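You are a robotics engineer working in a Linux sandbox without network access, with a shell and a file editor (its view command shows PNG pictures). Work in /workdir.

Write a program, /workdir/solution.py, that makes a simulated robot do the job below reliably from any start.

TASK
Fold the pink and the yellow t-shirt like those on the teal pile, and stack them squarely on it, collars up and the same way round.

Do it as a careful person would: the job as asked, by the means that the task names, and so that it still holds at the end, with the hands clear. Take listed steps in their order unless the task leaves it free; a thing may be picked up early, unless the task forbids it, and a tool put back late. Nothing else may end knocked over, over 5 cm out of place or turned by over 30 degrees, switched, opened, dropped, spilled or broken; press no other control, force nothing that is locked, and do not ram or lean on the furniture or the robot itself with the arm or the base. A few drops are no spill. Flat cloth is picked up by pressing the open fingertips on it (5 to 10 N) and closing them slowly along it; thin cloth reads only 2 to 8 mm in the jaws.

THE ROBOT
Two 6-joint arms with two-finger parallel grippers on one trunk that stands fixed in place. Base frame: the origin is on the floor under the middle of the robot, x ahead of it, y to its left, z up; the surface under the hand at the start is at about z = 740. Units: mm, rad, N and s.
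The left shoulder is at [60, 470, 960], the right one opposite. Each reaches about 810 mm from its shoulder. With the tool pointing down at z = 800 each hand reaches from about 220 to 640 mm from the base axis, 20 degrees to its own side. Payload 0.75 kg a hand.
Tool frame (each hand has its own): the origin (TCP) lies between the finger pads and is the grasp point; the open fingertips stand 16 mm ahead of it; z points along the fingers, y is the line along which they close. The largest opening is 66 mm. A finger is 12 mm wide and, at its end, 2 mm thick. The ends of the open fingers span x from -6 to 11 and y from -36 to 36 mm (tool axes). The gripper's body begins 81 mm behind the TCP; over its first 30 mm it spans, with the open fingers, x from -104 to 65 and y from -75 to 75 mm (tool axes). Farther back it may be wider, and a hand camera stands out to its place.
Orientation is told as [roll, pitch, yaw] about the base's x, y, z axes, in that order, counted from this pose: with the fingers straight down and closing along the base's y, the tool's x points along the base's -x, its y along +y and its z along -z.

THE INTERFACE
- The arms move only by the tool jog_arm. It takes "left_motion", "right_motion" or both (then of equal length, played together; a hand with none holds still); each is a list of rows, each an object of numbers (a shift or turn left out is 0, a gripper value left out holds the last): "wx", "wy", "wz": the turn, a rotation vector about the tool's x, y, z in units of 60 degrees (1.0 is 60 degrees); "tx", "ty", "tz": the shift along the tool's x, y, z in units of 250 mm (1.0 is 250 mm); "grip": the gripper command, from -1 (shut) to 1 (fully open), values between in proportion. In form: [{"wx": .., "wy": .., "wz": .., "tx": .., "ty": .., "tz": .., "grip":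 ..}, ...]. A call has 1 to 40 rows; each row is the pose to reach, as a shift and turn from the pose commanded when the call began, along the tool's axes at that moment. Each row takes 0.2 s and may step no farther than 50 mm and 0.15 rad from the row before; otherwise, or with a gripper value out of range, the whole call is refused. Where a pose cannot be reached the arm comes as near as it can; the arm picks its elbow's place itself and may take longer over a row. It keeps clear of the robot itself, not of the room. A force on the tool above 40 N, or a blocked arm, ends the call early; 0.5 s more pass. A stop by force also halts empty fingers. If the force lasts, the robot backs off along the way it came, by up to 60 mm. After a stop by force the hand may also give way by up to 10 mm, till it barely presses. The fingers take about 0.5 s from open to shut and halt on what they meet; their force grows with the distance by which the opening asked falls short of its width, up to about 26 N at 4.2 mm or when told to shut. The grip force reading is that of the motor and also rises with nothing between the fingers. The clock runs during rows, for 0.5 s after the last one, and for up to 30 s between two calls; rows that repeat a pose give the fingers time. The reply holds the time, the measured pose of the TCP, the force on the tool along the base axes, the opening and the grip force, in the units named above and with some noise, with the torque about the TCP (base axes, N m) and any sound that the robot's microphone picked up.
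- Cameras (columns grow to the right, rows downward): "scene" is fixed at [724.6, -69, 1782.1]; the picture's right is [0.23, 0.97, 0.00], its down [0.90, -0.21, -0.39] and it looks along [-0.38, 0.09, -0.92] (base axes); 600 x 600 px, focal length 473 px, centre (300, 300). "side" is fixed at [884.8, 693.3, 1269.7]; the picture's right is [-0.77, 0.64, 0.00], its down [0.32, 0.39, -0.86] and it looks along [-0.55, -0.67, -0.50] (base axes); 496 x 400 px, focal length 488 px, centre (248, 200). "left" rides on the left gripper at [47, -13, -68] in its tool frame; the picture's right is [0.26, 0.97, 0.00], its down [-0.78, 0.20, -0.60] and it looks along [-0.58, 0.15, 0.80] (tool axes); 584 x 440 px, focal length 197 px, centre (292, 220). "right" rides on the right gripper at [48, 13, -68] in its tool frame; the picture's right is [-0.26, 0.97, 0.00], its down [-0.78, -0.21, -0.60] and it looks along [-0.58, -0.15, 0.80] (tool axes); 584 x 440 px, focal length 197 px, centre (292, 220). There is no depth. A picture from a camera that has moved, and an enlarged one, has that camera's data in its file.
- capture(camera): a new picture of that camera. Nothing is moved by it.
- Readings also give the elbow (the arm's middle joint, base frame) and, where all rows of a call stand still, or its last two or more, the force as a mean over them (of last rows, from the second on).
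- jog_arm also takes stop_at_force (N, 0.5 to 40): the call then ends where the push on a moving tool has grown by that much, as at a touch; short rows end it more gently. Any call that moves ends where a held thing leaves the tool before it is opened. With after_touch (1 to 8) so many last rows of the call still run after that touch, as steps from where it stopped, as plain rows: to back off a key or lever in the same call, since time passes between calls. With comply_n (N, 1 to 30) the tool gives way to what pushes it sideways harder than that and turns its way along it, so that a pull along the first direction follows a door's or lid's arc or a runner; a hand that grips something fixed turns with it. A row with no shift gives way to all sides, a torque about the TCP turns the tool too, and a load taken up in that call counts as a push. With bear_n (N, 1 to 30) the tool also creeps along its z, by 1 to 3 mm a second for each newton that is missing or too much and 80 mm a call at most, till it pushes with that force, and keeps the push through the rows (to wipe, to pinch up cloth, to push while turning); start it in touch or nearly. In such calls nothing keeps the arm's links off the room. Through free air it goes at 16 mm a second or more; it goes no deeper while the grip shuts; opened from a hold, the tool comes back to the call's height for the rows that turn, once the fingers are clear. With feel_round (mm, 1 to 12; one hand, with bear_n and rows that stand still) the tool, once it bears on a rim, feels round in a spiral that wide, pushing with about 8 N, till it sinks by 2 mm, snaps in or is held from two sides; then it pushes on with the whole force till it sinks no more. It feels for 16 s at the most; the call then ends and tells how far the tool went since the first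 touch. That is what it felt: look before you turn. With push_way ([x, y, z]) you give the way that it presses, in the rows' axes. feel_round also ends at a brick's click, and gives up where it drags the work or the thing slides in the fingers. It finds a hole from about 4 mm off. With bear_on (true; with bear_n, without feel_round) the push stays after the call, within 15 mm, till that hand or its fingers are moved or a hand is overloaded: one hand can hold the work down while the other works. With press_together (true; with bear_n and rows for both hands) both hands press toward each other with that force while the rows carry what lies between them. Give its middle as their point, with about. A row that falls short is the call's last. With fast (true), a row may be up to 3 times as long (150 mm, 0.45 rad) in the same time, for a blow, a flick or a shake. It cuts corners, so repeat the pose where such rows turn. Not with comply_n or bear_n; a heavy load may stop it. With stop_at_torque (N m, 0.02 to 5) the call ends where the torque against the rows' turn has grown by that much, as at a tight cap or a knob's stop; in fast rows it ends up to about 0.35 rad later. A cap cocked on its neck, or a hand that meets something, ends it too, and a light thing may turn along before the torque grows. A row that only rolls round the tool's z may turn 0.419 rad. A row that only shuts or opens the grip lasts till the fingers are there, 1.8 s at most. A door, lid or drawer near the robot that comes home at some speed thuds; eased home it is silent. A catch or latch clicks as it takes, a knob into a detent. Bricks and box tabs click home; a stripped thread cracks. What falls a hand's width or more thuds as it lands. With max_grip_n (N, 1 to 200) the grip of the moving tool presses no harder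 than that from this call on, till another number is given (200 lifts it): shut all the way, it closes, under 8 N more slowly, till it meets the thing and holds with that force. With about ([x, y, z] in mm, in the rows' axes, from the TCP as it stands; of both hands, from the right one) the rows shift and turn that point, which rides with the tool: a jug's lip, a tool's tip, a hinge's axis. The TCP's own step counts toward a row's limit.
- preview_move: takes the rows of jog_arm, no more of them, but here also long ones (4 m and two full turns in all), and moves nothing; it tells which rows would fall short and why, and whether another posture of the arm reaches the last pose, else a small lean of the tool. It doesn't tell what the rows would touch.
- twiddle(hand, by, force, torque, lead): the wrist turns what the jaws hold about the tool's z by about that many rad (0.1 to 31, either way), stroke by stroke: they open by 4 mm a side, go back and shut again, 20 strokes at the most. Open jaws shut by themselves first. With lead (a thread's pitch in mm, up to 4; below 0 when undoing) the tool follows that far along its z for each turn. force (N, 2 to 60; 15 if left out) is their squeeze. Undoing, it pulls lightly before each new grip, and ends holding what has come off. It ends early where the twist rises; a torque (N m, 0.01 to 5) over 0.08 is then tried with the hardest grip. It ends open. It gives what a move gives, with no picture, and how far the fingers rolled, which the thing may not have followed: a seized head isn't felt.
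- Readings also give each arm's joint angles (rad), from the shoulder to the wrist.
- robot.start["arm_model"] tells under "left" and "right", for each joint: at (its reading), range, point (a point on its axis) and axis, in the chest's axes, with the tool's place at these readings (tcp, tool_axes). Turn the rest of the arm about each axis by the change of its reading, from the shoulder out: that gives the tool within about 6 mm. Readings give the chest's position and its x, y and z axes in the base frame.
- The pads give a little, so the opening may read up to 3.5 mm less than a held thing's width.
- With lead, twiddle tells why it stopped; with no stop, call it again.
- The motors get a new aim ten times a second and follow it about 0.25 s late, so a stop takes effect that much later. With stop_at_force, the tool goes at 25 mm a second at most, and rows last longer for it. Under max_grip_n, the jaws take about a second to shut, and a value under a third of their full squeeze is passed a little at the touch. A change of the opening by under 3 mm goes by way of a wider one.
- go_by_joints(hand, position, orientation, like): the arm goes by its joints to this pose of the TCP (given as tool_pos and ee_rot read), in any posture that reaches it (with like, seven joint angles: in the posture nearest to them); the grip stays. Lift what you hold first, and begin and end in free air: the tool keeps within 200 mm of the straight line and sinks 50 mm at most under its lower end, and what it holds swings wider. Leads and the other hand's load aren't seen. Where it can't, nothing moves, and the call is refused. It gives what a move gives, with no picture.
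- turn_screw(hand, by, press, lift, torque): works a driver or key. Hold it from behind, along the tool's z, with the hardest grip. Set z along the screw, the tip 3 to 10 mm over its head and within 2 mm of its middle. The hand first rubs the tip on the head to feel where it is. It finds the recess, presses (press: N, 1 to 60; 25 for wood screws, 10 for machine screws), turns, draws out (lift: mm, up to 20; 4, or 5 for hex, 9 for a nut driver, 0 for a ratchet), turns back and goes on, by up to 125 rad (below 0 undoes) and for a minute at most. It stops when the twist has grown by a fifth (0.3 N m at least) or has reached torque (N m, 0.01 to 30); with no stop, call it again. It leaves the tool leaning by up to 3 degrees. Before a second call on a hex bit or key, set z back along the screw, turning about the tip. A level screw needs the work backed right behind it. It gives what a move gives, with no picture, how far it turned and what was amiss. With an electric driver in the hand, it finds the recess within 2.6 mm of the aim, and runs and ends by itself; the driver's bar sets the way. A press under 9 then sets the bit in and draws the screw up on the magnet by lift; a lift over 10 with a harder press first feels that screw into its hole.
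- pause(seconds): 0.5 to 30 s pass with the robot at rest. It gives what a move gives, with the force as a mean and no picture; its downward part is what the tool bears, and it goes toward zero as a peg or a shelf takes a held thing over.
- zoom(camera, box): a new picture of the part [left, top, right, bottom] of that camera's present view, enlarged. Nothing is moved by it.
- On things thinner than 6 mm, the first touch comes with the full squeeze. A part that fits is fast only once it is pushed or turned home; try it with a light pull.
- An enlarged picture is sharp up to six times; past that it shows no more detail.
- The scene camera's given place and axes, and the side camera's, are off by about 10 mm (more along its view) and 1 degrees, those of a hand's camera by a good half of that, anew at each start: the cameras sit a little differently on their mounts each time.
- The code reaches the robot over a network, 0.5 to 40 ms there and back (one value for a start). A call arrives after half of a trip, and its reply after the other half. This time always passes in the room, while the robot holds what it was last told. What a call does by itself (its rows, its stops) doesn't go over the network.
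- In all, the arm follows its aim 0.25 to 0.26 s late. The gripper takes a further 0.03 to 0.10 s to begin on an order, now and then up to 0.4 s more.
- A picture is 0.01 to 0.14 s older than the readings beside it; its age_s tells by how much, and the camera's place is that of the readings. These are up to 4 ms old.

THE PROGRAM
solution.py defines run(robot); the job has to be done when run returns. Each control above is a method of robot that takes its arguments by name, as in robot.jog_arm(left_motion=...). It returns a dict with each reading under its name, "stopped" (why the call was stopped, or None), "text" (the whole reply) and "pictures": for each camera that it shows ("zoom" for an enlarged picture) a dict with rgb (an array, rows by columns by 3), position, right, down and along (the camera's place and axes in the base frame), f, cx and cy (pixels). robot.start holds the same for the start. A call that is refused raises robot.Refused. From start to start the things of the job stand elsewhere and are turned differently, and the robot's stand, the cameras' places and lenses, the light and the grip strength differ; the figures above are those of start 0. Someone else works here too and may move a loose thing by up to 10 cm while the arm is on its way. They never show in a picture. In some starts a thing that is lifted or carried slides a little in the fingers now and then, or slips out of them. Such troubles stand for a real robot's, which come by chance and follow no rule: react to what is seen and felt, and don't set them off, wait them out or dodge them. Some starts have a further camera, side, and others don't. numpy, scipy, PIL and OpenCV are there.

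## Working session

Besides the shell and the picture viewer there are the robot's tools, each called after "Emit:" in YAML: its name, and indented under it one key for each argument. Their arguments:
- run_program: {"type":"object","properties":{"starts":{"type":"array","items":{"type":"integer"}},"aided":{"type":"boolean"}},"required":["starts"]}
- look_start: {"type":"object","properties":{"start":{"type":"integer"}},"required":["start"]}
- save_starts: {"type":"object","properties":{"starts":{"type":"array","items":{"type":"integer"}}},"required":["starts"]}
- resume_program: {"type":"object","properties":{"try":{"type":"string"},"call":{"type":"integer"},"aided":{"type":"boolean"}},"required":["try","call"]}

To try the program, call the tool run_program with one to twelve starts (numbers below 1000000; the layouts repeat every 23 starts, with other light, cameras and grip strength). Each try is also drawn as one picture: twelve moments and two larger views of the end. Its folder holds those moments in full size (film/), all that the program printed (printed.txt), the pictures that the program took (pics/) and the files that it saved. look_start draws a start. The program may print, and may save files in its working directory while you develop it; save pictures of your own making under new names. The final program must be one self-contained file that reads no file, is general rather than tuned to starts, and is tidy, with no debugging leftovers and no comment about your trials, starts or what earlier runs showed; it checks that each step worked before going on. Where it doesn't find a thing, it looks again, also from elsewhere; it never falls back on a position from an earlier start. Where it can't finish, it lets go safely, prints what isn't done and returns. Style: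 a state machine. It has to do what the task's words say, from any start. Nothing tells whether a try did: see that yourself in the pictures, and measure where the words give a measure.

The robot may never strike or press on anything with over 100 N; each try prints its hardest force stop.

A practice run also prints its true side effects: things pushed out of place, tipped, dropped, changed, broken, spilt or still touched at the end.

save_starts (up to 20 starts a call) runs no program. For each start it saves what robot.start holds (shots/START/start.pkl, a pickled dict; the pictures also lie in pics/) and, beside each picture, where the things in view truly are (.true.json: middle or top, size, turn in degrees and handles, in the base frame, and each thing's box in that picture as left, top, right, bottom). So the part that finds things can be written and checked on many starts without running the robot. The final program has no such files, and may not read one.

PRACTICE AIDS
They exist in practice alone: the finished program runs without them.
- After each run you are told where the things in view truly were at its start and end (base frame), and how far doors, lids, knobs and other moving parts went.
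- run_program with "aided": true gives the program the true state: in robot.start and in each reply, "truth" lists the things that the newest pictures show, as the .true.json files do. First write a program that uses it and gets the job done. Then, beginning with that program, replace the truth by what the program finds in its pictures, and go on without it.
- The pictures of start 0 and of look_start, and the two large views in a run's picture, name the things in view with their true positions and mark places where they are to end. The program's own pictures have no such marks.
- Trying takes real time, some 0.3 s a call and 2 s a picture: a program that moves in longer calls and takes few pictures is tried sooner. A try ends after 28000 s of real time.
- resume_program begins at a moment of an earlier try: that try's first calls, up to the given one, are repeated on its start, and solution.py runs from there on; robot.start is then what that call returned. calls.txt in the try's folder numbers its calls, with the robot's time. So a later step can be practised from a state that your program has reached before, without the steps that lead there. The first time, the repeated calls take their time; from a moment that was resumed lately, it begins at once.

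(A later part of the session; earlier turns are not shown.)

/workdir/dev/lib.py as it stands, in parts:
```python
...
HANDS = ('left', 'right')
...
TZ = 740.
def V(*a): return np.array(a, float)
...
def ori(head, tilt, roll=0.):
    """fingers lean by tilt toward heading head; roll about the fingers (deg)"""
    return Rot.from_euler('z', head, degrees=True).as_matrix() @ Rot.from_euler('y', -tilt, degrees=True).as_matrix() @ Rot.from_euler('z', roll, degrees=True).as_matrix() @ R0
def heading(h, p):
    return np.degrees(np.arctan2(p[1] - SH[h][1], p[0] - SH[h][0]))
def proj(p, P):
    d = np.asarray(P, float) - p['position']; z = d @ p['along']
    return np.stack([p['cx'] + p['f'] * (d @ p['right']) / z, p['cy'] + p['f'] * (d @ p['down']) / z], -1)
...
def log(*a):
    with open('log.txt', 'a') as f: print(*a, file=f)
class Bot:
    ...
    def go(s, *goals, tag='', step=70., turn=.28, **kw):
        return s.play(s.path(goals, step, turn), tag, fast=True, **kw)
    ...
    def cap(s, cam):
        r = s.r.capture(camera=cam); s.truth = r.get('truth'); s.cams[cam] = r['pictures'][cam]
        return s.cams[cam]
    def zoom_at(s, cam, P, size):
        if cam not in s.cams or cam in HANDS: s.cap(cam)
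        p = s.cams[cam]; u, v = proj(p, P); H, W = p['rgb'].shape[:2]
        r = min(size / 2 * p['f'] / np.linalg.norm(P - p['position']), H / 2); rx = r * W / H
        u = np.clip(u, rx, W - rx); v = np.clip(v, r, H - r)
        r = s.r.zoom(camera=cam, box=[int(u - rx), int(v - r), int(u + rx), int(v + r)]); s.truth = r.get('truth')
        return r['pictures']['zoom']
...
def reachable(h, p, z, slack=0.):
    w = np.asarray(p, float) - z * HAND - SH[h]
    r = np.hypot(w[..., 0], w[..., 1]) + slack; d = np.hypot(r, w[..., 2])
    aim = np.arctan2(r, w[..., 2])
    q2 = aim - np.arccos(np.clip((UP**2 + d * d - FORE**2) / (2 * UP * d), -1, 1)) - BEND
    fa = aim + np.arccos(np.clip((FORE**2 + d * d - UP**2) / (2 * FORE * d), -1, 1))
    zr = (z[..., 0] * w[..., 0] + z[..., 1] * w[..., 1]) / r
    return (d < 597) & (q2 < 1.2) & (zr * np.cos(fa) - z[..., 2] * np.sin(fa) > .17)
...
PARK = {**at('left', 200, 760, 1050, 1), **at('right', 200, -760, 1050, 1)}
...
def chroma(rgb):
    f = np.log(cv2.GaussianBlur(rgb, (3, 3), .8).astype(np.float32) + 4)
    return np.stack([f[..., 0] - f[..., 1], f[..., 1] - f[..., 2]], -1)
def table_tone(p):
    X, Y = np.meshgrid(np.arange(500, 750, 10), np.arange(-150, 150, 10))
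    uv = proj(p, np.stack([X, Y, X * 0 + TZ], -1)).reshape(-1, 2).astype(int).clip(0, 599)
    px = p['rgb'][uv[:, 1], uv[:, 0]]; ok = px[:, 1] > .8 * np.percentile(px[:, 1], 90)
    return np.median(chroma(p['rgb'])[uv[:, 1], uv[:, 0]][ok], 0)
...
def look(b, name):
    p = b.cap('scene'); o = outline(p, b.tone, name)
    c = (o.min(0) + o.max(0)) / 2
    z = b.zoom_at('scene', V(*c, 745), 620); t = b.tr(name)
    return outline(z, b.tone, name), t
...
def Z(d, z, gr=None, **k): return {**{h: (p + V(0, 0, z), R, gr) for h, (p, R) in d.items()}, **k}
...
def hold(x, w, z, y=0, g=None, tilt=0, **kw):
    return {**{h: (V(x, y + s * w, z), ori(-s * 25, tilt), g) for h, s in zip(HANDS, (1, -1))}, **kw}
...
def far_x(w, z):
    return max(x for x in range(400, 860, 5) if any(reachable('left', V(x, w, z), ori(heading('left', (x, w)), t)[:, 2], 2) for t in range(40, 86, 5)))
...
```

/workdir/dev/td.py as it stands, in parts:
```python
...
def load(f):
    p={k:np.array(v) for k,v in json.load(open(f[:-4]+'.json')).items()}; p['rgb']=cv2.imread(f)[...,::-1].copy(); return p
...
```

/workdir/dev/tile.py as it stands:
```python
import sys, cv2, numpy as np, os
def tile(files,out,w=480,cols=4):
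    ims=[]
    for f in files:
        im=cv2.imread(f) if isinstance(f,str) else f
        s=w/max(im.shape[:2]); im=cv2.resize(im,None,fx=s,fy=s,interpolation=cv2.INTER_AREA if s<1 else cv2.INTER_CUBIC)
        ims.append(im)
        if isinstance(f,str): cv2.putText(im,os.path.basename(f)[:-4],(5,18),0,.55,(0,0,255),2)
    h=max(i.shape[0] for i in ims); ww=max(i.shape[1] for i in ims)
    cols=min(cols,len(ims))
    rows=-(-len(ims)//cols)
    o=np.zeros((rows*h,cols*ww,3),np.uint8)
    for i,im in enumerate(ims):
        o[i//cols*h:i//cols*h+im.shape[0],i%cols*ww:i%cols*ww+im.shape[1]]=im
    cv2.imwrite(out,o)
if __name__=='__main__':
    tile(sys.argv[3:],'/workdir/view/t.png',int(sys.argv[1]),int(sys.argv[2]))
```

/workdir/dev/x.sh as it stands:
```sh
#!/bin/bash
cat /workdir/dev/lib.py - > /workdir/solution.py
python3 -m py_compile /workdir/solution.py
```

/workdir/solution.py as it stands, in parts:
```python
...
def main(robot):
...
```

View /workdir/view/t.png

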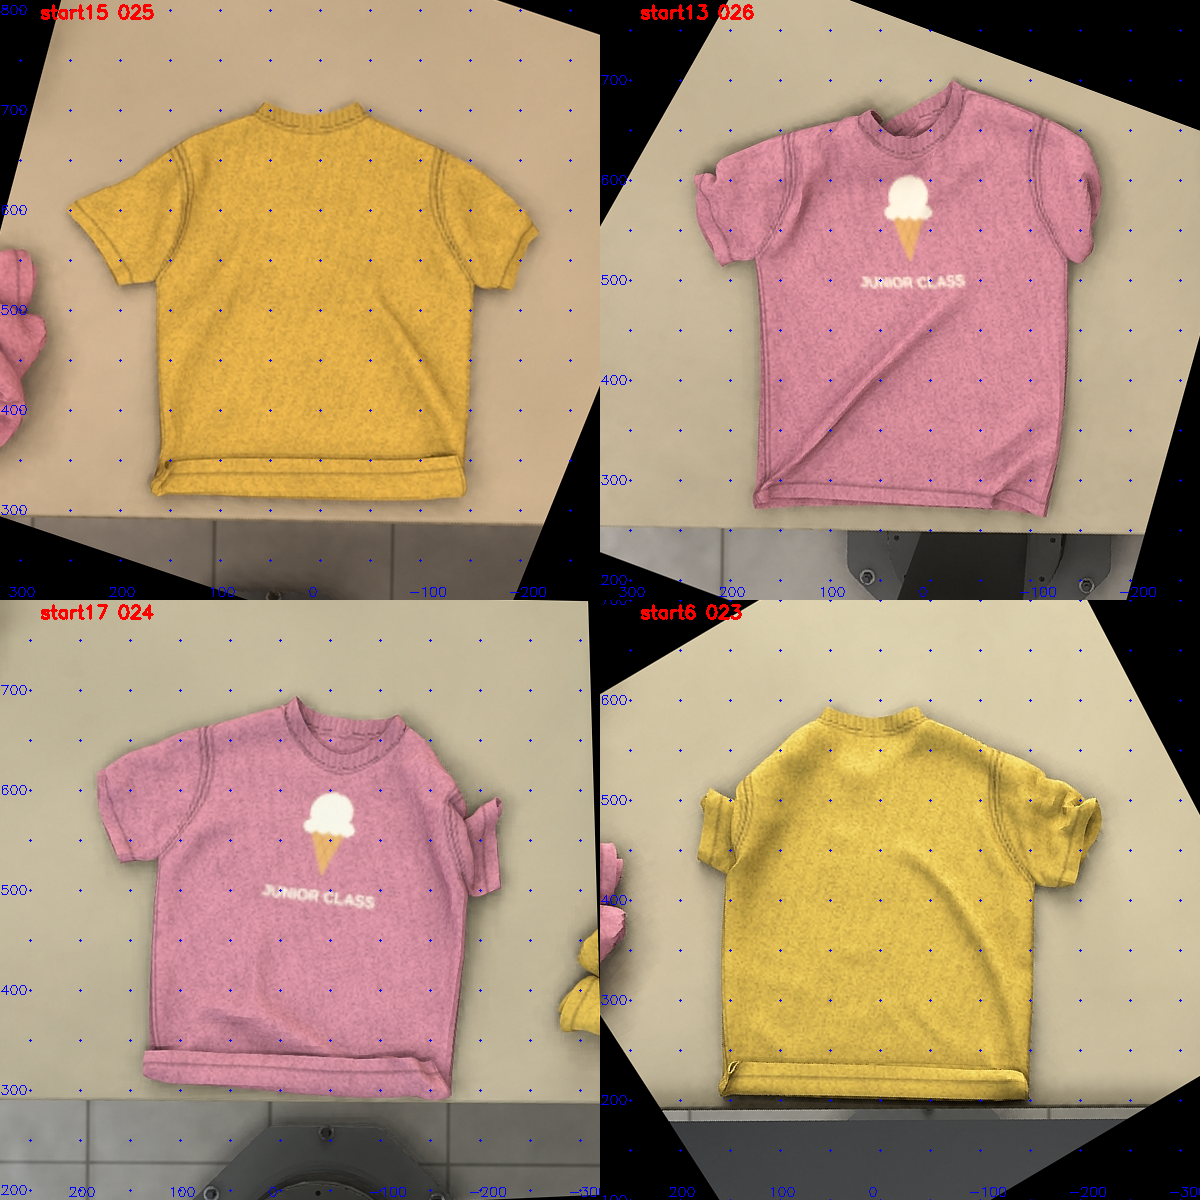

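```bash
cd /workdir
cut -c1-330 runs/012_start15/log.txt; grep TRUE runs/012_start13/log.txt | tail -2;  cat runs/012_start13/calls.txt | tr '\n' ';'
```

```text
   TRUE {'centre': [441.0, 371.0, 766.0], 'own_corners': [[460.0, 367.0, 741.0], [418.0, 419.0, 741.0], [392.0, 452.0, 745.0], [516.0, 306.0, 741.0]], 'neck': [426.0, 485.0, 741.0], 'lies_open': 0.24, 'top_z': 813.0}
   TRUE {'centre': [434.0, -359.0, 766.0], 'own_corners': [[421.0, -346.0, 741.0], [427.0, -413.0, 741.0], [432.0, -454.0, 745.0], [406.0, -264.0, 741.0]], 'neck': [386.0, -463.0, 741.0], 'lies_open': 0.24, 'top_z': 813.0}
   TRUE {'centre': [434.0, -359.0, 766.0], 'own_corners': [[421.0, -346.0, 741.0], [427.0, -413.0, 741.0], [432.0, -454.0, 745.0], [406.0, -264.0, 741.0]], 'neck': [386.0, -463.0, 741.0], 'lies_open': 0.24, 'top_z': 813.0}
[51|7.5] grasp(10) r:[ 408.6 -259.2  759. ] e[2.6 4.8 6. ] a1.2 F[-1.4 -0.8  6.7] w8.1 q[0.021, 0.702, -0.014]  
[120|15.8] lay(38) l:[ 198.4  756.  1040.7] e[-1.6 -4.  -9.3] a2.1 F[-1.8 -6.6 -3.3] w65.9 q[0.017, 1.522, -0.014] r:[ 502.5 -414.1  784.5] e[2.5 5.9 4.5] a1.3 F[ 2.4 -0.5  3.3] w7.7 q[0.028, 0.866, -0.019]  
   TRUE {'centre': [497.0, -243.0, 758.0], 'own_corners': [[558.0, -278.0, 742.0], [483.0, -88.0, 742.0], [496.0, -36.0, 748.0], [504.0, -414.0, 764.0]], 'neck': [425.0, -251.0, 750.0], 'lies_open': 0.33, 'top_z': 793.0}
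[157|20.0] grasp(15) l:[511.4 -32.9 760.6] e[7.3 1.8 9.2] a0.7 F[-4.6  7.3  8.4] w1.8 q[-0.002, 0.836, 0.002]  
[175|22.3] stretch(8) l:[ 557.6  196.9 1097.1] e[-2.4 -1.3 -2.9] a0.8 F[-18.7  10.6 -11.1] w1.8 q[0.007, 1.614, 0.056] r:[ 559.6 -199.1 1099.3] e[-0.4 -0.9 -0.7] a0.6 F[-19.8  -9.3 -11.2] w7.7 q[0.012, 1.627, 0.059]  
[181|23.3] stretch(2) l:[ 555.8  216.8 1097. ] e[-4.2 -9.2 -3. ] a1.1 F[-9.6  1.9 -6.3] w1.8 q[0.012, 1.677, 0.023] r:[ 558.8 -217.3 1094.2] e[-1.2  8.7 -5.8] a1.2 F[ 2.4  4.  -1.1] w8.0 q[0.019, 1.677, 0.024]  
[188|24.4] stretch(2) l:[ 552.2  227.7 1097.9] e[ -7.8 -17.4  -2.1] a2.1 F[-20.1   5.  -11.5] w1.8 q[0.019, 1.726, -0.007] r:[ 556.  -228.2 1092.8] e[-4.  16.9 -7.2] a2.2 F[14.7 12.5  6.7] w8.2 q[0.026, 1.716, -0.007]  
[214|28.9] lay(19) l:[364.5 222.1 766.5] e[ 0.5 -5.9 -1.5] a0.8 F[ 6.9 -7.  -4.7] w1.8 q[0.012, 0.712, 0.222] r:[ 364.9 -221.7  767.3] e[ 0.9  6.3 -0.7] a0.6 F[ 7.5  7.6 -5.4] w7.8 q[0.012, 0.705, 0.23]  
[229|31.9] release(11) l:[ 198.5  752.1 1036.9] e[ -1.5  -7.9 -13.1] a1.9 F[-3.7 -5.5 -4.3] w65.5 q[0.017, 1.503, -0.014] r:[ 197.3 -754.  1034.9] e[ -2.7   6.  -15.1] a2.2 F[-3.8  6.4 -4.2] w65.6 q[0.021, 1.501, -0.019]  
   TRUE {'centre': [432.0, -58.0, 745.0], 'own_corners': [[618.0, -239.0, 750.0], [653.0, 58.0, 743.0], [362.0, 198.0, 742.0], [360.0, -228.0, 760.0]], 'neck': [270.0, -21.0, 741.0], 'lies_open': 0.82, 'top_z': 778.0}
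[240|36.1] grasp(15) l:[642.5  53.7 762.9] e[ 4.6 -5.1 14. ] a1.2 F[-6.8  5.6  9.5] w2.3 q[0.007, 0.443, -0.003] r:[ 605.3 -220.6  757.8] e[0.2 4.1 4.8] a0.9 F[-18.5  -8.9   5.7] w2.0 q[0.016, 1.319, 0.002]  
[252|38.1] stretch(7) l:[ 558.9  143.8 1098.1] e[-1.1 -3.9 -1.9] a1.0 F[-17.9  11.1 -10.6] w2.3 q[0.01, 1.499, 0.126] r:[ 561.9 -146.7 1097.2] e[ 1.9  1.  -2.8] a0.7 F[11.2  7.2  6.4] w2.0 q[0.016, 1.485, 0.131]  
[258|39.0] stretch(2) l:[ 553.2  156.7 1097.1] e[ -6.8 -16.6  -2.9] a1.6 F[-7.2 -0.1 -3.4] w2.3 q[0.012, 1.569, 0.106] r:[ 552.4 -158.8 1096.2] e[-7.6 14.5 -3.8] a1.6 F[-15.5  -5.3 -10.5] w2.0 q[0.016, 1.564, 0.106]  
[282|43.4] lay(18) l:[337.9 151.4 775.4] e[ 3.9 -6.4  7.4] a1.4 F[ 1.3 -3.4  3.3] w2.2 q[0.005, 0.763, 0.408] r:[ 337.6 -150.2  777.2] e[3.6 7.6 9.2] a1.7 F[2.3 3.7 2.7] w2.0 q[0.003, 0.763, 0.408]  
[290|46.5] release(12) l:[ 197.8  754.2 1038. ] e[ -2.2  -5.8 -12. ] a2.0 F[-3.8 -5.7 -3.6] w66.1 q[0.016, 1.51, -0.017] r:[ 196.6 -751.9 1036.2] e[ -3.4   8.1 -13.8] a2.4 F[-4.   6.9 -4.2] w66.1 q[0.021, 1.511, -0.014]  
   TRUE {'centre': [500.0, 6.0, 745.0], 'own_corners': [[355.0, -140.0, 760.0], [337.0, 149.0, 759.0], [602.0, 244.0, 744.0], [579.0, -199.0, 741.0]], 'neck': [695.0, 12.0, 742.0], 'lies_open': 0.86, 'top_z': 767.0}
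[331|55.3] grasp(15) l:[658.9 120.6 762.5] e[ 2.8 -4.8 11.9] a1.0 F[-10.4   5.7   7.6] w2.1 q[0.005, 0.686, -0.002] r:[664.5 -69.2 764.7] e[ 4.1  6.5 17.4] a2.0 F[-4.1 -2.7  8.8] w3.8 q[0.014, 0.206, 0.0]  
[341|57.3] stretch(7) l:[ 558.9  104.2 1091.2] e[-1.1 -1.4 -8.8] a1.1 F[-10.2   6.7  -8.2] w2.1 q[0.007, 1.354, 0.188] r:[ 558.6 -104.8 1099.5] e[-1.4  0.8 -0.5] a0.5 F[-16.1 -11.4  -9. ] w3.6 q[0.009, 1.361, 0.188]  
[346|58.5] stretch(2) l:[ 549.2  112.9 1094.7] e[-10.8 -19.7  -5.3] a2.0 F[ 5.2 -7.4  2.3] w2.1 q[0.014, 1.44, 0.168] r:[ 548.9 -114.8 1096.5] e[-11.1  17.8  -3.5] a2.3 F[-2.7  2.2 -2.1] w3.7 q[0.023, 1.445, 0.159]  
[364|62.8] lay(18) l:[386.5 105.8 775.8] e[ 2.5 -8.1  7.8] a1.4 F[ 2.6 -3.8  3. ] w2.1 q[0.009, 0.93, 0.391] r:[ 386.  -104.9  777.7] e[2.  9.  9.7] a1.5 F[2.3 4.3 3.2] w3.6 q[0.003, 0.93, 0.396]  
[375|66.1] release(12) l:[ 200.4  755.4 1038.2] e[  0.4  -4.6 -11.8] a2.1 F[-2.5 -7.6 -5.5] w66.0 q[0.019, 1.511, -0.009] r:[ 193.7 -755.  1035.9] e[ -6.3   5.  -14.1] a2.3 F[-3.3  8.6 -4.4] w65.8 q[0.023, 1.508, -0.023]  
   TRUE {'centre': [499.0, -19.0, 749.0], 'own_corners': [[655.0, -125.0, 741.0], [643.0, 85.0, 741.0], [384.0, 110.0, 741.0], [471.0, -137.0, 774.0]], 'neck': [361.0, -18.0, 755.0], 'lies_open': 0.71, 'top_z': 786.0}
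   TRUE {'centre': [487.0, 23.0, 746.0], 'own_corners': [[273.0, 168.0, 755.0], [260.0, -118.0, 748.0], [566.0, -152.0, 741.0], [597.0, 221.0, 746.0]], 'neck': [664.0, 28.0, 742.0], 'lies_open': 0.86, 'top_z': 772.0}
   TRUE {'centre': [453.0, 18.0, 751.0], 'own_corners': [[532.0, 132.0, 742.0], [655.0, -44.0, 747.0], [382.0, -206.0, 744.0], [419.0, 162.0, 767.0]], 'neck': [354.0, 11.0, 746.0], 'lies_open': 0.67, 'top_z': 789.0}
1 7.4 s jog_arm;2 16.1 s jog_arm;3 16.1 s capture;4 16.2 s zoom;5 20.5 s jog_arm;6 23.0 s jog_arm;7 23.9 s jog_arm;8 25.1 s jog_arm;9 29.8 s jog_arm;10 33.2 s jog_arm;11 33.3 s capture;12 33.4 s zoom;13 37.7 s jog_arm;14 39.9 s jog_arm;15 40.8 s jog_arm;16 41.8 s jog_arm;17 46.6 s jog_arm;18 50.3 s jog_arm;19 50.3 s capture;20 50.4 s zoom;21 54.5 s jog_arm;22 56.4 s jog_arm;23 57.5 s jog_arm;24 62.0 s jog_arm;25 66.4 s jog_arm;26 66.4 s capture;27 66.5 s zoom;
```

```bash
cd /workdir && python3 dev/tile.py 584 2 start0/pics/000_left.png start0/pics/000_right.png; grep -l teal shots/*/pics/*.true.json | head -3; python3 - <<'E'
import json,glob
for f in sorted(glob.glob('/workdir/shots/15/pics/*.true.json')):
    print(f,[(t['name'],t.get('centre'),t.get('size'),t.get('top')) for t in json.load(open(f))['things']])
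E
```

```text
/workdir/shots/15/pics/000_left.true.json [('pink t-shirt', [441.0, 371.0, 766.0], None, None), ('yellow t-shirt', [434.0, -359.0, 766.0], None, None)]
/workdir/shots/15/pics/000_right.true.json [('pink t-shirt', [441.0, 371.0, 766.0], None, None), ('yellow t-shirt', [434.0, -359.0, 766.0], None, None)]
/workdir/shots/15/pics/000_scene.true.json [('pink t-shirt', [441.0, 371.0, 766.0], None, None), ('yellow t-shirt', [434.0, -359.0, 766.0], None, None)]
/workdir/shots/15/pics/000_side.true.json [('pink t-shirt', [441.0, 371.0, 766.0], None, None), ('yellow t-shirt', [434.0, -359.0, 766.0], None, None)]
```

View /workdir/view/t.png

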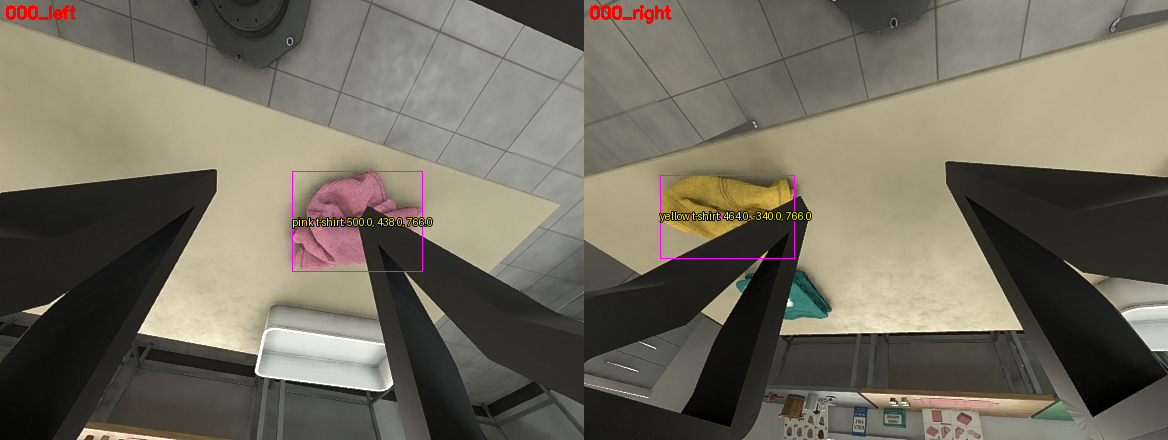

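```bash
cd /workdir && cat >> dev/lib.py <<'E'
from scipy.optimize import minimize
HALF = [(0, 12), (30, 8), (48, 0), (56, 14), (100, 28), (138, 46), (190, 74), (238, 104), (196, 182), (158, 180), (155, 427), (0, 427)]
POLY = np.array([(-s, w) for w, s in HALF] + [(-s, -w) for w, s in HALF[-2:0:-1]], float)
def dense(P, d=6):
    return np.concatenate([np.linspace(a, c, max(1, int(np.linalg.norm(c - a) / d)), endpoint=False) for a, c in zip(P, np.roll(P, -1, 0))])
def rot2(a): return np.array([[np.cos(a), -np.sin(a)], [np.sin(a), np.cos(a)]])
def fit_flat(O):
    from scipy.spatial import cKDTree
    T = dense(POLY); K = cKDTree(O); c = V(-213, 0)
    f = lambda q: np.mean(1 - np.exp(-K.query((T - c) @ rot2(q[2] / 200).T + q[:2])[0] / 10))
    q0 = V(O[:, 0].max() - 213, O[:, 1].mean(), 0)
    q = minimize(f, q0, method='Nelder-Mead', options={'initial_simplex': q0 + np.r_[np.zeros((1, 3)), np.eye(3) * 15]}).x
    log('fit', q, f(q))
    return lambda w, s: q[:2] + rot2(q[2] / 200) @ (V(-s, w) - c)
def spot(h, P, yaw=None, z=TZ, tmax=53, tmin=0):
    """pose whose fingertips stand at P"""
    for tilt in range(tmin, tmax, 2):
        hd = heading(h, P)
        if yaw is not None:
            off = (yaw - 90 - hd + 90) % 180 - 90
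            lim = np.interp(tilt, [0, 20, 35, 46], [90, 60, 40, 0])
            hd += np.clip(off, -lim, lim)
        R = ori(hd, tilt)
        tcp = V(P[0], P[1], z) - R @ V(np.interp(tilt, [0, 15], [2, 11]), 0, 16)
        if reachable(h, tcp, R[:, 2], 3): break
    else: log('SPOT unreachable', h, P)
    return tcp, R
def take(b, pts, opening=.1, press=4., z=TZ, snap=False):
    g = {h: spot(h, *a, z=z) for h, a in pts.items()}
    pre = [Z(g, 90, opening, step=110, turn=.4), Z(g, 22, n=2)]
    if snap:
        b.go(*pre, tag='hover'); pre = []
        for h in g: b.cap(h)
    b.go(*pre, Z(g, -press, n=2), Z(g, -press - 1, -1, n=4), tag='take')
    if snap:
        for h in g: b.cap(h)
    return g
def arc(A, B, height, n=8, zend=10, yaw=None):
    out = []
    for k in np.arange(1, n + 1) / n:
        a = (1 - np.cos(np.pi * k)) / 2
        out.append({**{h: spot(h, A[h] + (B[h] - A[h]) * (.5 * a + .5 * k), (yaw or {}).get(h), TZ + height[h] * np.sin(np.pi * k) + zend * k, 80) for h in A}, 'step': 45})
    return out
def drop(b, hands, opening=-.3, park=False):
    g = {h: b.cmd[h] for h in hands}
    b.go(Z(g, 1, opening, n=3), Z(g, 40, step=25), Z(g, 110), *([{**{h: PARK[h] for h in hands}, 'step': 120, 'turn': .4}] if park else []), tag='drop')
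def guard(main):
    def run(robot):
        try: main(robot)
        except Exception as e:
            import traceback; log(traceback.format_exc()); print('EXC', e)
    return run
E
dev/x.sh <<'E'
@guard
def run(robot):
    b=Bot(robot); b.tone=table_tone(b.cap('scene')); name='yellow'
    w=152; z=TZ+427+45; x=far_x(w,z); x2=far_x(w,z-50); log(x,x2)
    b.go(hold(x-60,w,z+10),hold(x,w,z),{'n':4},hold(x2-10,w,z-45),hold(400,w,800,step=55),hold(345,w,768,step=40),hold(315,w,760,n=2),tag='lay')
    g={h:b.cmd[h] for h in HANDS}
    b.go({**{h:(p+V(-8,0,0),R,0) for h,(p,R) in g.items()},'n':3},{h:(p+V(-25,0,30),R) for h,(p,R) in g.items()},Z(g,100),{**PARK,'step':120,'turn':.4})
    O,t=look(b,name); S=fit_flat(O)
    for h,o,sg in (('left','right',1),('right','left',-1)):
        A={h:S(sg*200,133),o:S(sg*140,410)}; B={h:S(sg*(184-200),133),o:S(sg*(184-140),410)}
        take(b,{h:(A[h],),o:(A[o],90)},snap=True)
        b.go(*arc(A,B,{h:70,o:38},yaw={o:90}),tag='fold')
        drop(b,HANDS,park=True)
        look(b,name)
E
```

```text
(no output)
```

Emit:
resume_program:
  try: "012_start15"
  call: 15
  aided: true

```text
start 15: the program ran to its end; ended at 48 s after 4 calls; force stops 0; side effects: none; picture: runs/013_start15/film.png
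truly, at the start (base frame, mm): pink t-shirt middle [441.0, 371.0, 766.0], its own corners (two of the hem, then the upper outer ends) [[460.0, 367.0, 741.0], [418.0, 419.0, 741.0], [392.0, 452.0, 745.0], [516.0, 306.0, 741.0]], the middle of its top edge [426.0, 485.0, 741.0], 24% lying open; yellow t-shirt middle [434.0, -359.0, 766.0], its own corners (two of the hem, then the upper outer ends) [[421.0, -346.0, 741.0], [427.0, -413.0, 741.0], [432.0, -454.0, 745.0], [406.0, -264.0, 741.0]], the middle of its top edge [386.0, -463.0, 741.0], 24% lying open
truly, at the end (base frame, mm): pink t-shirt middle [441.0, 371.0, 766.0], its own corners (two of the hem, then the upper outer ends) [[460.0, 367.0, 741.0], [418.0, 419.0, 741.0], [392.0, 452.0, 745.0], [516.0, 306.0, 741.0]], the middle of its top edge [426.0, 485.0, 741.0], 24% lying open; yellow t-shirt middle [477.0, -1.0, 744.0], its own corners (two of the hem, then the upper outer ends) [[322.0, -152.0, 763.0], [307.0, 148.0, 758.0], [578.0, 246.0, 745.0], [584.0, -229.0, 753.0]], the middle of its top edge [670.0, 10.0, 742.0], 87% lying open
EXC max() iterable argument is empty
```

```bash
cd /workdir && cut -c1-400 runs/013_start15/log.txt; ls runs/013_start15/pics runs/013_start15/film; python3 dev/tile.py 500 3 runs/013_start15/pics/*scene.png runs/013_start15/film/*{03,06,08,11}*.png
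```

```text
resync 0.05990704784913044
[0|39.0] sync l:[ 553.2  156.9 1096.9] e[ -6.8 -16.4  -3.1] a1.6 F[-7.7  0.2 -3.9] w2.2 q[0.012, 1.569, 0.106] r:[ 552.5 -158.8 1096.5] e[-7.5 14.5 -3.5] a1.6 F[-16.6  -4.7 -10. ] w2.5 q[0.016, 1.564, 0.106]  
715 740
[17|44.5] lay(23) l:[320.  148.3 761.7] e[ 5.  -3.7  1.7] a0.5 F[ 7.1 -8.6  0.1] w2.1 q[-0.002, 0.731, 0.456] r:[ 318.3 -147.3  760.9] e[3.3 4.7 0.9] a0.6 F[ 6.8  8.4 -2.9] w2.5 q[0.009, 0.733, 0.445]  
[24|47.5] (12) l:[ 197.3  754.7 1037.9] e[ -2.7  -5.3 -12.1] a1.9 F[-3.3 -5.7 -3.8] w66.0 q[0.019, 1.506, -0.021] r:[ 196.9 -752.3 1036.7] e[ -3.1   7.7 -13.3] a2.3 F[-2.8  6.9 -3.9] w66.0 q[0.021, 1.508, -0.019]  
Traceback (most recent call last):
  File "solution.py", line 275, in run
    try: main(robot)
         ~~~~^^^^^^^
  File "solution.py", line 286, in run
    O,t=look(b,name); S=fit_flat(O)
        ~~~~^^^^^^^^
  File "solution.py", line 194, in look
    p = b.cap('scene'); o = outline(p, b.tone, name)
                            ~~~~~~~^^^^^^^^^^^^^^^^^
  File "solution.py", line 192, in outline
    return unproj(p, max(cs, key=cv2.contourArea)[:, 0].astype(float), z)[:, :2]
                     ~~~^^^^^^^^^^^^^^^^^^^^^^^^^
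ValueError: max() iterable argument is empty

runs/013_start15/film:
00_0s.png
01_7s.png
02_16s.png
03_16s.png
04_22s.png
05_29s.png
06_36s.png
07_39s.png
08_44s.png
09_44s.png
10_48s.png
11_48s.png

runs/013_start15/pics:
022_scene.json
022_scene.png
026_scene.json
026_scene.png
```

View /workdir/runs/013_start15/film.png

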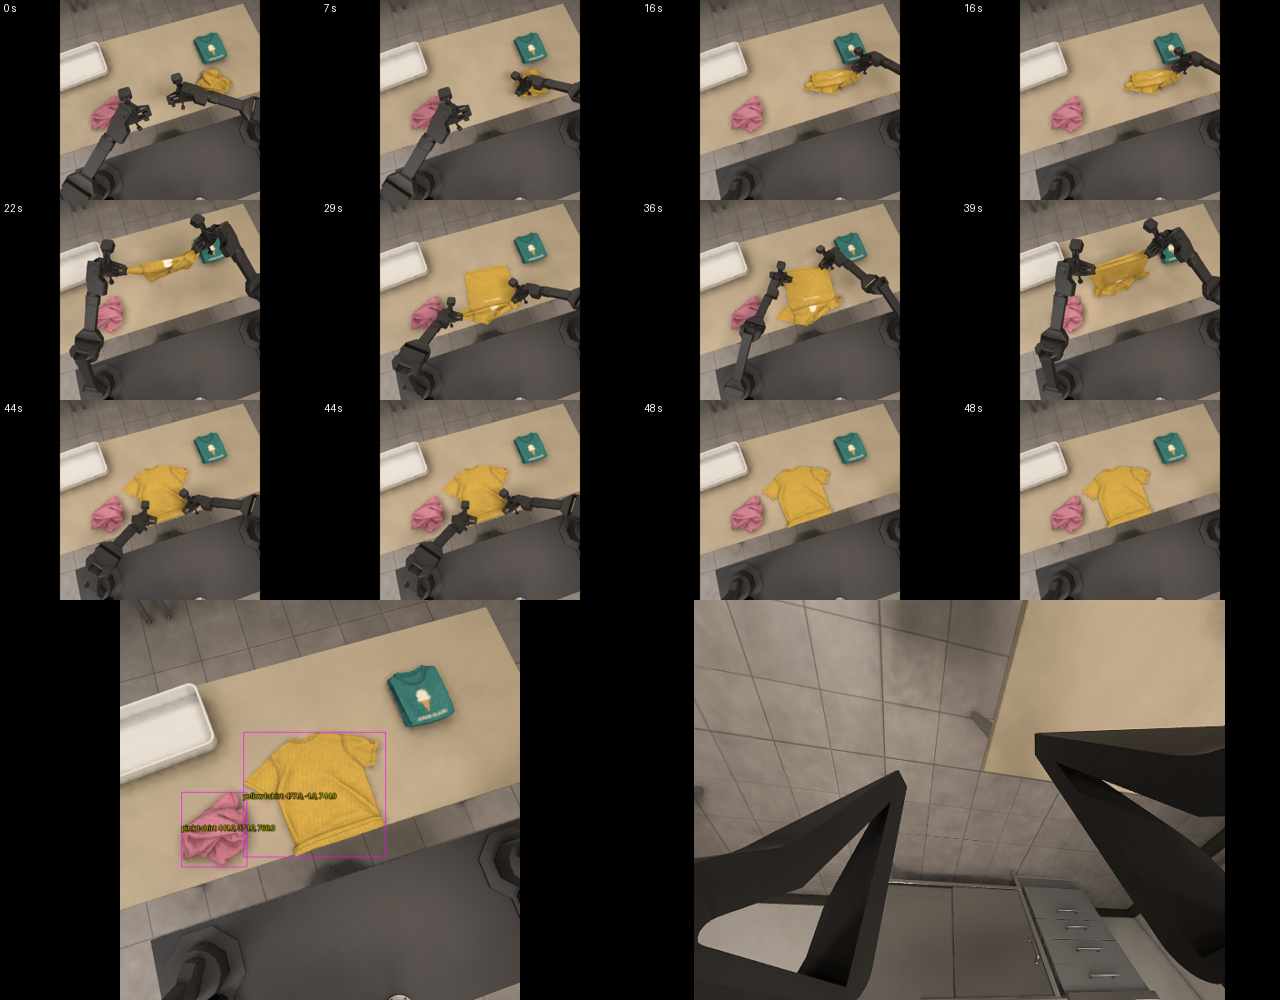

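```bash
cd /workdir && cat >> dev/lib.py <<'E'
def table_tone(p):
    X, Y = np.meshgrid(np.arange(450, 850, 10), np.arange(-600, 600, 10))
    uv = proj(p, np.stack([X, Y, X * 0 + TZ], -1)).reshape(-1, 2).astype(int); uv = uv[((uv >= 0) & (uv < 600)).all(1)]
    px = p['rgb'][uv[:, 1], uv[:, 0]]; ok = px[:, 1] > .75 * np.percentile(px[:, 1], 75)
    return np.median(chroma(p['rgb'])[uv[:, 1], uv[:, 0]][ok], 0)
E
dev/x.sh <<'E'
@guard
def run(robot):
    b=Bot(robot); b.tone=table_tone(b.cap('scene')); name='yellow'
    O,t=look(b,name); S=fit_flat(O)
    for h,o,sg in (('left','right',1),('right','left',-1)):
        A={h:S(sg*195,133),o:S(sg*140,335)}; B={h:S(sg*(184-195),133),o:S(sg*(184-140),335)}
        take(b,{h:(A[h],),o:(A[o],90)},snap=True)
        b.go(*arc(A,B,{h:70,o:38},yaw={o:90}),tag='fold')
        drop(b,HANDS,park=True)
        look(b,name)
E
```

```text
(no output)
```

Emit:
resume_program:
  try: "012_start15"
  call: 17
  aided: true

```text
start 15: the program ran to its end; ended at 69 s after 23 calls; force stops 0; side effects: none; picture: runs/014_start15/film.png
truly, at the start (base frame, mm): pink t-shirt middle [441.0, 371.0, 766.0], its own corners (two of the hem, then the upper outer ends) [[460.0, 367.0, 741.0], [418.0, 419.0, 741.0], [392.0, 452.0, 745.0], [516.0, 306.0, 741.0]], the middle of its top edge [426.0, 485.0, 741.0], 24% lying open; yellow t-shirt middle [434.0, -359.0, 766.0], its own corners (two of the hem, then the upper outer ends) [[421.0, -346.0, 741.0], [427.0, -413.0, 741.0], [432.0, -454.0, 745.0], [406.0, -264.0, 741.0]], the middle of its top edge [386.0, -463.0, 741.0], 24% lying open
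truly, at the end (base frame, mm): pink t-shirt middle [441.0, 371.0, 766.0], its own corners (two of the hem, then the upper outer ends) [[460.0, 367.0, 741.0], [418.0, 419.0, 741.0], [392.0, 452.0, 745.0], [516.0, 306.0, 741.0]], the middle of its top edge [426.0, 485.0, 741.0], 24% lying open; yellow t-shirt middle [486.0, 26.0, 751.0], its own corners (two of the hem, then the upper outer ends) [[389.0, -71.0, 769.0], [326.0, 107.0, 752.0], [539.0, 229.0, 745.0], [587.0, 18.0, 761.0]], the middle of its top edge [678.0, 13.0, 742.0], 53% lying open
```

```bash
cd /workdir; d=$(ls -d runs/* | tail -1); cut -c1-260 $d/log.txt; python3 dev/td.py 400 4 $(ls $d/pics/*.png | grep -v scene)
```

```text
resync 0.06572595368401045
[0|46.5] sync l:[ 198.1  754.4 1037.8] e[ -1.9  -5.6 -12.2] a2.0 F[-3.6 -6.  -3.3] w65.9 q[0.016, 1.51, -0.017] r:[ 196.7 -751.8 1036.4] e[ -3.3   8.2 -13.6] a2.4 F[-4.5  5.3 -3.6] w66.1 q[0.021, 1.511, -0.014]  
   TRUE {'centre': [500.0, 6.0, 745.0], 'own_corners': [[355.0, -140.0, 760.0], [337.0, 149.0, 759.0], [602.0, 244.0, 744.0], [579.0, -199.0, 741.0]], 'neck': [695.0, 12.0, 742.0], 'lies_open': 0.86, 'top_z': 767.0}
fit [493.7   7.8  -2.2] 0.40038050558997085
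[5|49.9] hover(11) l:[578.2 199.2 782. ] e[ 0.6 -1.8  4. ] a0.8 F[ 3.8 -1.7  3.1] w36.0 q[0.007, 1.342, 0.009] r:[374.6 144.4 781. ] e[ 2.8 -3.5 -0.3] a0.9 F[ -7.  -17.6   4.4] w36.2 q[-0.513, 0.642, 0.791]  
[15|52.0] take(6) l:[580.1 198.3 757.3] e[ 2.5 -2.7  6.3] a0.8 F[-0.8  0.4  7.2] w0.2 q[0.007, 1.295, 0.005] r:[375.7 149.1 764.8] e[ 3.9  1.2 10.5] a0.7 F[ -6.  -16.5   9.5] w2.2 q[-0.538, 0.602, 0.813]  
[26|54.8] fold(8) l:[577.2  -3.4 772.1] e[3.5 0.8 2.7] a0.4 F[-5.   4.6  3.7] w0.2 q[0.005, 0.707, -0.003] r:[379.   55.8 770.7] e[1.1 2.7 3.1] a0.4 F[1.  3.4 1.5] w2.2 q[-0.197, 1.279, 1.133]  
[35|59.0] drop(15) l:[ 199.9  753.3 1038.5] e[ -0.1  -6.7 -11.5] a2.0 F[-3.7 -6.5 -4.4] w65.9 q[0.021, 1.51, -0.005] r:[ 198.8 -753.3 1036.9] e[ -1.2   6.7 -13.1] a2.4 F[-3.   6.6 -4.9] w65.9 q[0.024, 1.51, -0.009]  
   TRUE {'centre': [491.0, -3.0, 746.0], 'own_corners': [[354.0, -142.0, 760.0], [338.0, 117.0, 751.0], [538.0, 229.0, 744.0], [579.0, -199.0, 741.0]], 'neck': [685.0, 22.0, 743.0], 'lies_open': 0.77, 'top_z': 785.0}
[38|62.5] hover(11) l:[ 373.2 -126.9  779.5] e[ 4.   3.3 -1.9] a0.9 F[-7.6 19.1  4.7] w35.6 q[-0.565, 0.724, 0.949] r:[ 574.4 -184.2  781.6] e[1.1 2.9 3.6] a1.0 F[-3.  -1.7  4. ] w35.9 q[0.014, 1.358, 0.002]  
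[46|64.6] take(6) l:[ 375.8 -132.   765.4] e[ 6.6 -1.8 11. ] a1.0 F[-5.2 16.   8.9] w1.9 q[-0.606, 0.684, 0.986] r:[ 576.5 -183.5  759.3] e[3.2 3.6 8.3] a1.2 F[7.1 3.6 5.7] w3.0 q[0.014, 1.311, 0.002]  
[56|66.9] fold(8) l:[381.7 -35.8 773.1] e[ 7.8 -0.9  7. ] a1.2 F[ 3.2 -2.7  3.5] w2.0 q[-0.042, 1.351, 1.035] r:[571.4  19.5 777.6] e[-1.6  2.4  8.2] a1.1 F[2.2 3.1 3.4] w2.8 q[0.003, 0.641, 0.009]  ['right hand out of reach, approached as far as the arm can: 
[63|69.2] drop(15) l:[377.2 -30.7 845.2] e[ 177.2 -790.7 -204.8] a63.7 F[ 2.8 -3.6 -4.7] w23.0 q[-0.035, 1.51, 1.028] r:[566.8  15.9 861.8] e[ 366.8  775.9 -188.2] a111.5 F[-3.3 -2.2 -5.2] w23.0 q[0.003, 0.827, 0.005]  ['left hand out of reach, approached as f
   TRUE {'centre': [486.0, 26.0, 751.0], 'own_corners': [[389.0, -71.0, 769.0], [326.0, 107.0, 752.0], [539.0, 229.0, 745.0], [587.0, 18.0, 761.0]], 'neck': [678.0, 13.0, 742.0], 'lies_open': 0.53, 'top_z': 787.0}
```

View /workdir/view/t.png

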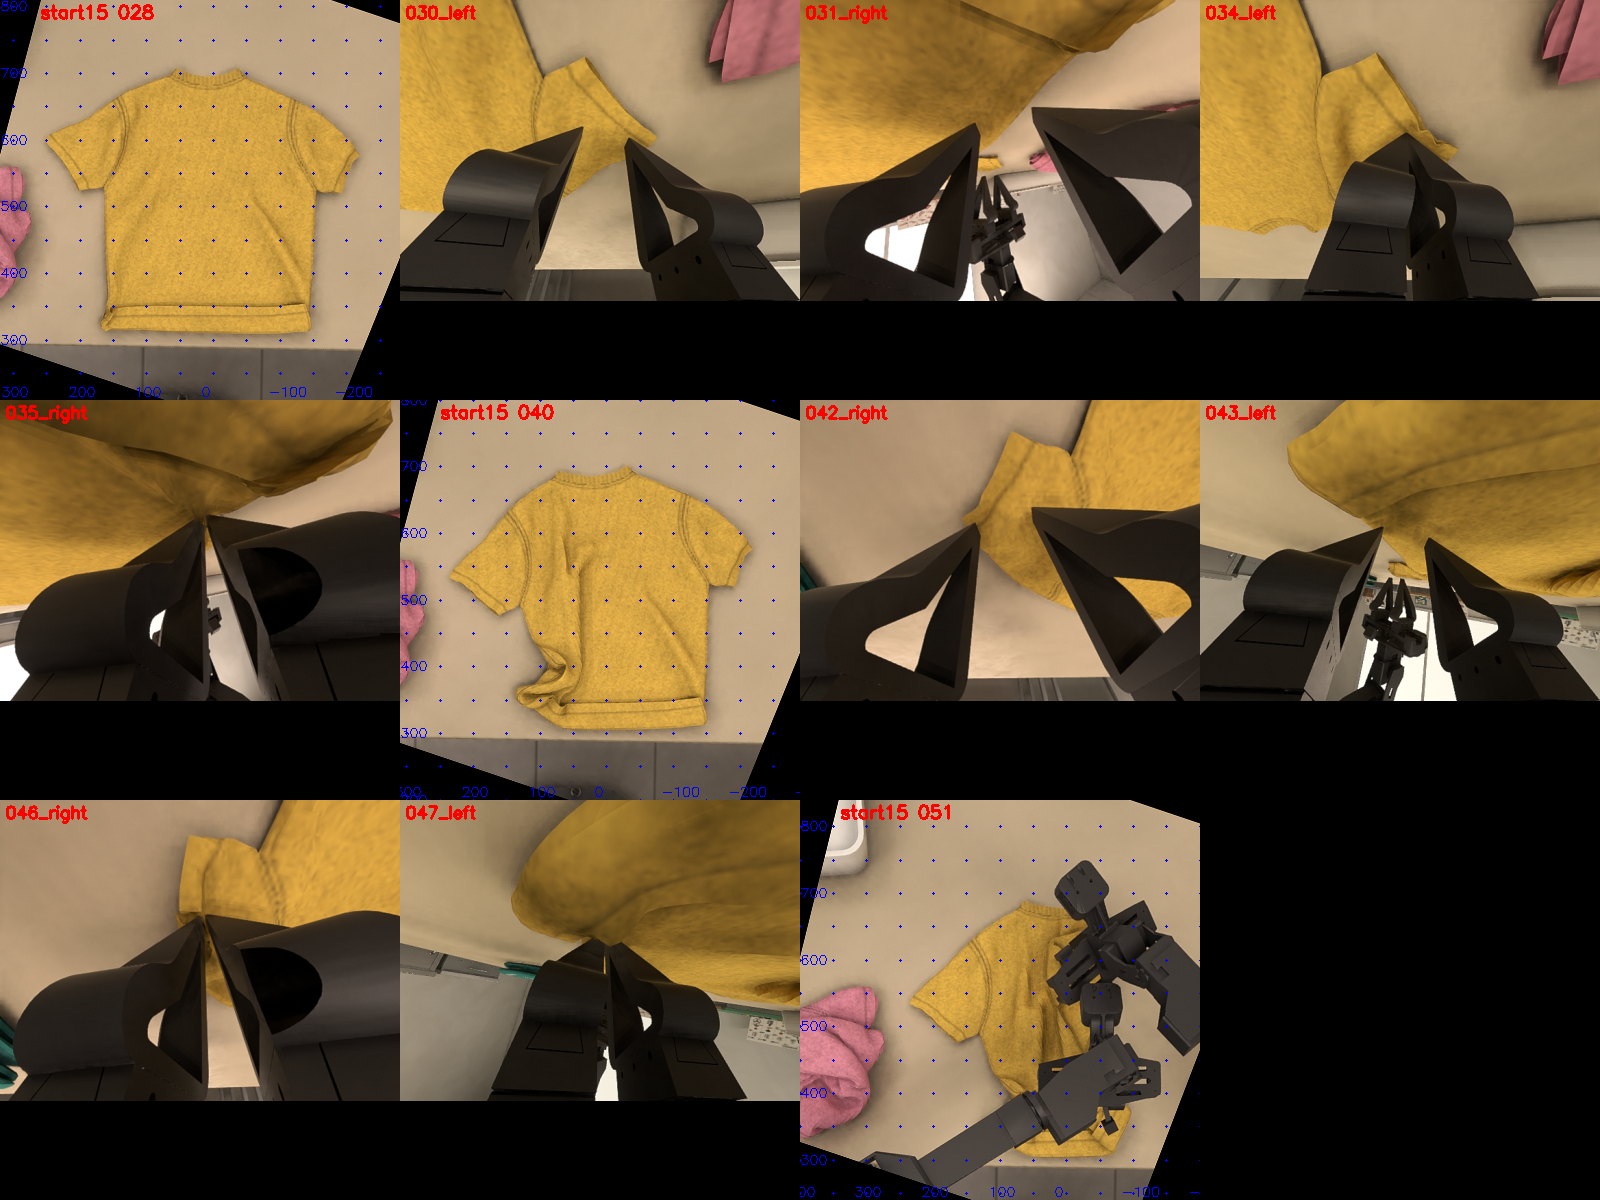

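```bash
cd /workdir && grep -o "\['.*" runs/014_start15/log.txt | cut -c1-400; cat > dev/e_pinch.py <<'E'
@guard
def run(robot):
    b=Bot(robot); b.tone=table_tone(b.cap('scene')); name='yellow'
    O,t=look(b,name); S=fit_flat(O); out=[]
    for w,s in ((195,133),(110,42),(148,225),(108,290),(148,345)):
        g={h:spot(h,S(sg*w,s)) for h,sg in zip(HANDS,(1,-1))}
        b.go(Z(g,50,OPEN,step=110,turn=.4),Z(g,12),Z(g,-PRESS,n=2),Z(g,-PRESS-1,-1,n=1) if ROWS==0 else {'n':1},*[Z(g,-PRESS-.3*i,OPEN-(OPEN+1)*(i+1)/ROWS) for i in range(ROWS)],Z(g,-PRESS,n=2),Z(g,25,n=2))
        out.append([b.last[h+'_gripper_width'] for h in HANDS])
        b.zoom_at('side' if 0 else 'scene',V(*S(0,s),745),500)
        b.go(Z(g,10,OPEN,n=2),Z(g,50))
    print(out)
    b.go({**PARK,'step':120,'turn':.4}); look(b,name)
E
(echo "OPEN,PRESS,ROWS=.1,4,6"; cat dev/e_pinch.py) | dev/x.sh
```

```text
['right hand out of reach, approached as far as the arm can: row 8 (row 8: the arm would meet the other arm; short by 4.0 mm and 0.017 rad)']
['left hand out of reach, approached as far as the arm can: row 7 (row 7: the arm would meet the other arm; short by 13.0 mm and 0.0 rad)']
```

Emit:
resume_program:
  try: "012_start15"
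  call: 17

```text
start 15: the program ran to its end; ended at 98 s after 21 calls; force stops 0; side effects: none; picture: runs/015_start15/film.png
truly, at the start (base frame, mm): pink t-shirt middle [441.0, 371.0, 766.0], its own corners (two of the hem, then the upper outer ends) [[460.0, 367.0, 741.0], [418.0, 419.0, 741.0], [392.0, 452.0, 745.0], [516.0, 306.0, 741.0]], the middle of its top edge [426.0, 485.0, 741.0], 24% lying open; yellow t-shirt middle [434.0, -359.0, 766.0], its own corners (two of the hem, then the upper outer ends) [[421.0, -346.0, 741.0], [427.0, -413.0, 741.0], [432.0, -454.0, 745.0], [406.0, -264.0, 741.0]], the middle of its top edge [386.0, -463.0, 741.0], 24% lying open
truly, at the end (base frame, mm): pink t-shirt middle [441.0, 371.0, 766.0], its own corners (two of the hem, then the upper outer ends) [[460.0, 367.0, 741.0], [418.0, 419.0, 741.0], [392.0, 452.0, 745.0], [516.0, 306.0, 741.0]], the middle of its top edge [426.0, 485.0, 741.0], 24% lying open; yellow t-shirt middle [506.0, 1.0, 744.0], its own corners (two of the hem, then the upper outer ends) [[364.0, -148.0, 773.0], [336.0, 120.0, 760.0], [591.0, 245.0, 743.0], [580.0, -199.0, 741.0]], the middle of its top edge [698.0, 10.0, 742.0], 84% lying open
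[[2.2, 4.5], [1.8, 2.9], [2.2, 2.9], [0.0, 3.0], [0.0, 3.5]]
```

```bash
cd /workdir; (echo "OPEN,PRESS,ROWS=.1,11,0"; cat dev/e_pinch.py) | dev/x.sh
```

```text
(no output)
```

Emit:
resume_program:
  try: "012_start15"
  call: 17

```text
start 15: the program ran to its end; ended at 70 s after 21 calls; force stops 0; side effects: none; picture: runs/016_start15/film.png
truly, at the start (base frame, mm): pink t-shirt middle [441.0, 371.0, 766.0], its own corners (two of the hem, then the upper outer ends) [[460.0, 367.0, 741.0], [418.0, 419.0, 741.0], [392.0, 452.0, 745.0], [516.0, 306.0, 741.0]], the middle of its top edge [426.0, 485.0, 741.0], 24% lying open; yellow t-shirt middle [434.0, -359.0, 766.0], its own corners (two of the hem, then the upper outer ends) [[421.0, -346.0, 741.0], [427.0, -413.0, 741.0], [432.0, -454.0, 745.0], [406.0, -264.0, 741.0]], the middle of its top edge [386.0, -463.0, 741.0], 24% lying open
truly, at the end (base frame, mm): pink t-shirt middle [441.0, 371.0, 766.0], its own corners (two of the hem, then the upper outer ends) [[460.0, 367.0, 741.0], [418.0, 419.0, 741.0], [392.0, 452.0, 745.0], [516.0, 306.0, 741.0]], the middle of its top edge [426.0, 485.0, 741.0], 24% lying open; yellow t-shirt middle [509.0, 5.0, 744.0], its own corners (two of the hem, then the upper outer ends) [[369.0, -141.0, 767.0], [341.0, 143.0, 754.0], [596.0, 246.0, 742.0], [580.0, -201.0, 741.0]], the middle of its top edge [701.0, 8.0, 742.0], 84% lying open
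[[2.3, 4.8], [2.1, 2.9], [2.3, 3.2], [1.4, 3.0], [1.3, 4.0]]
```

```bash
cd /workdir; (echo "OPEN,PRESS,ROWS=-.3,9,4"; cat dev/e_pinch.py) | dev/x.sh
```

```text
(no output)
```

Emit:
resume_program:
  try: "012_start15"
  call: 17

```text
start 15: the program ran to its end; ended at 79 s after 21 calls; force stops 0; side effects: none; picture: runs/017_start15/film.png
truly, at the start (base frame, mm): pink t-shirt middle [441.0, 371.0, 766.0], its own corners (two of the hem, then the upper outer ends) [[460.0, 367.0, 741.0], [418.0, 419.0, 741.0], [392.0, 452.0, 745.0], [516.0, 306.0, 741.0]], the middle of its top edge [426.0, 485.0, 741.0], 24% lying open; yellow t-shirt middle [434.0, -359.0, 766.0], its own corners (two of the hem, then the upper outer ends) [[421.0, -346.0, 741.0], [427.0, -413.0, 741.0], [432.0, -454.0, 745.0], [406.0, -264.0, 741.0]], the middle of its top edge [386.0, -463.0, 741.0], 24% lying open
truly, at the end (base frame, mm): pink t-shirt middle [441.0, 371.0, 766.0], its own corners (two of the hem, then the upper outer ends) [[460.0, 367.0, 741.0], [418.0, 419.0, 741.0], [392.0, 452.0, 745.0], [516.0, 306.0, 741.0]], the middle of its top edge [426.0, 485.0, 741.0], 24% lying open; yellow t-shirt middle [502.0, -1.0, 744.0], its own corners (two of the hem, then the upper outer ends) [[358.0, -152.0, 771.0], [336.0, 131.0, 760.0], [585.0, 245.0, 743.0], [583.0, -202.0, 741.0]], the middle of its top edge [694.0, 11.0, 742.0], 84% lying open
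[[0.0, 2.1], [1.7, 2.1], [1.9, 2.1], [0.0, 2.2], [0.0, 2.8]]
```

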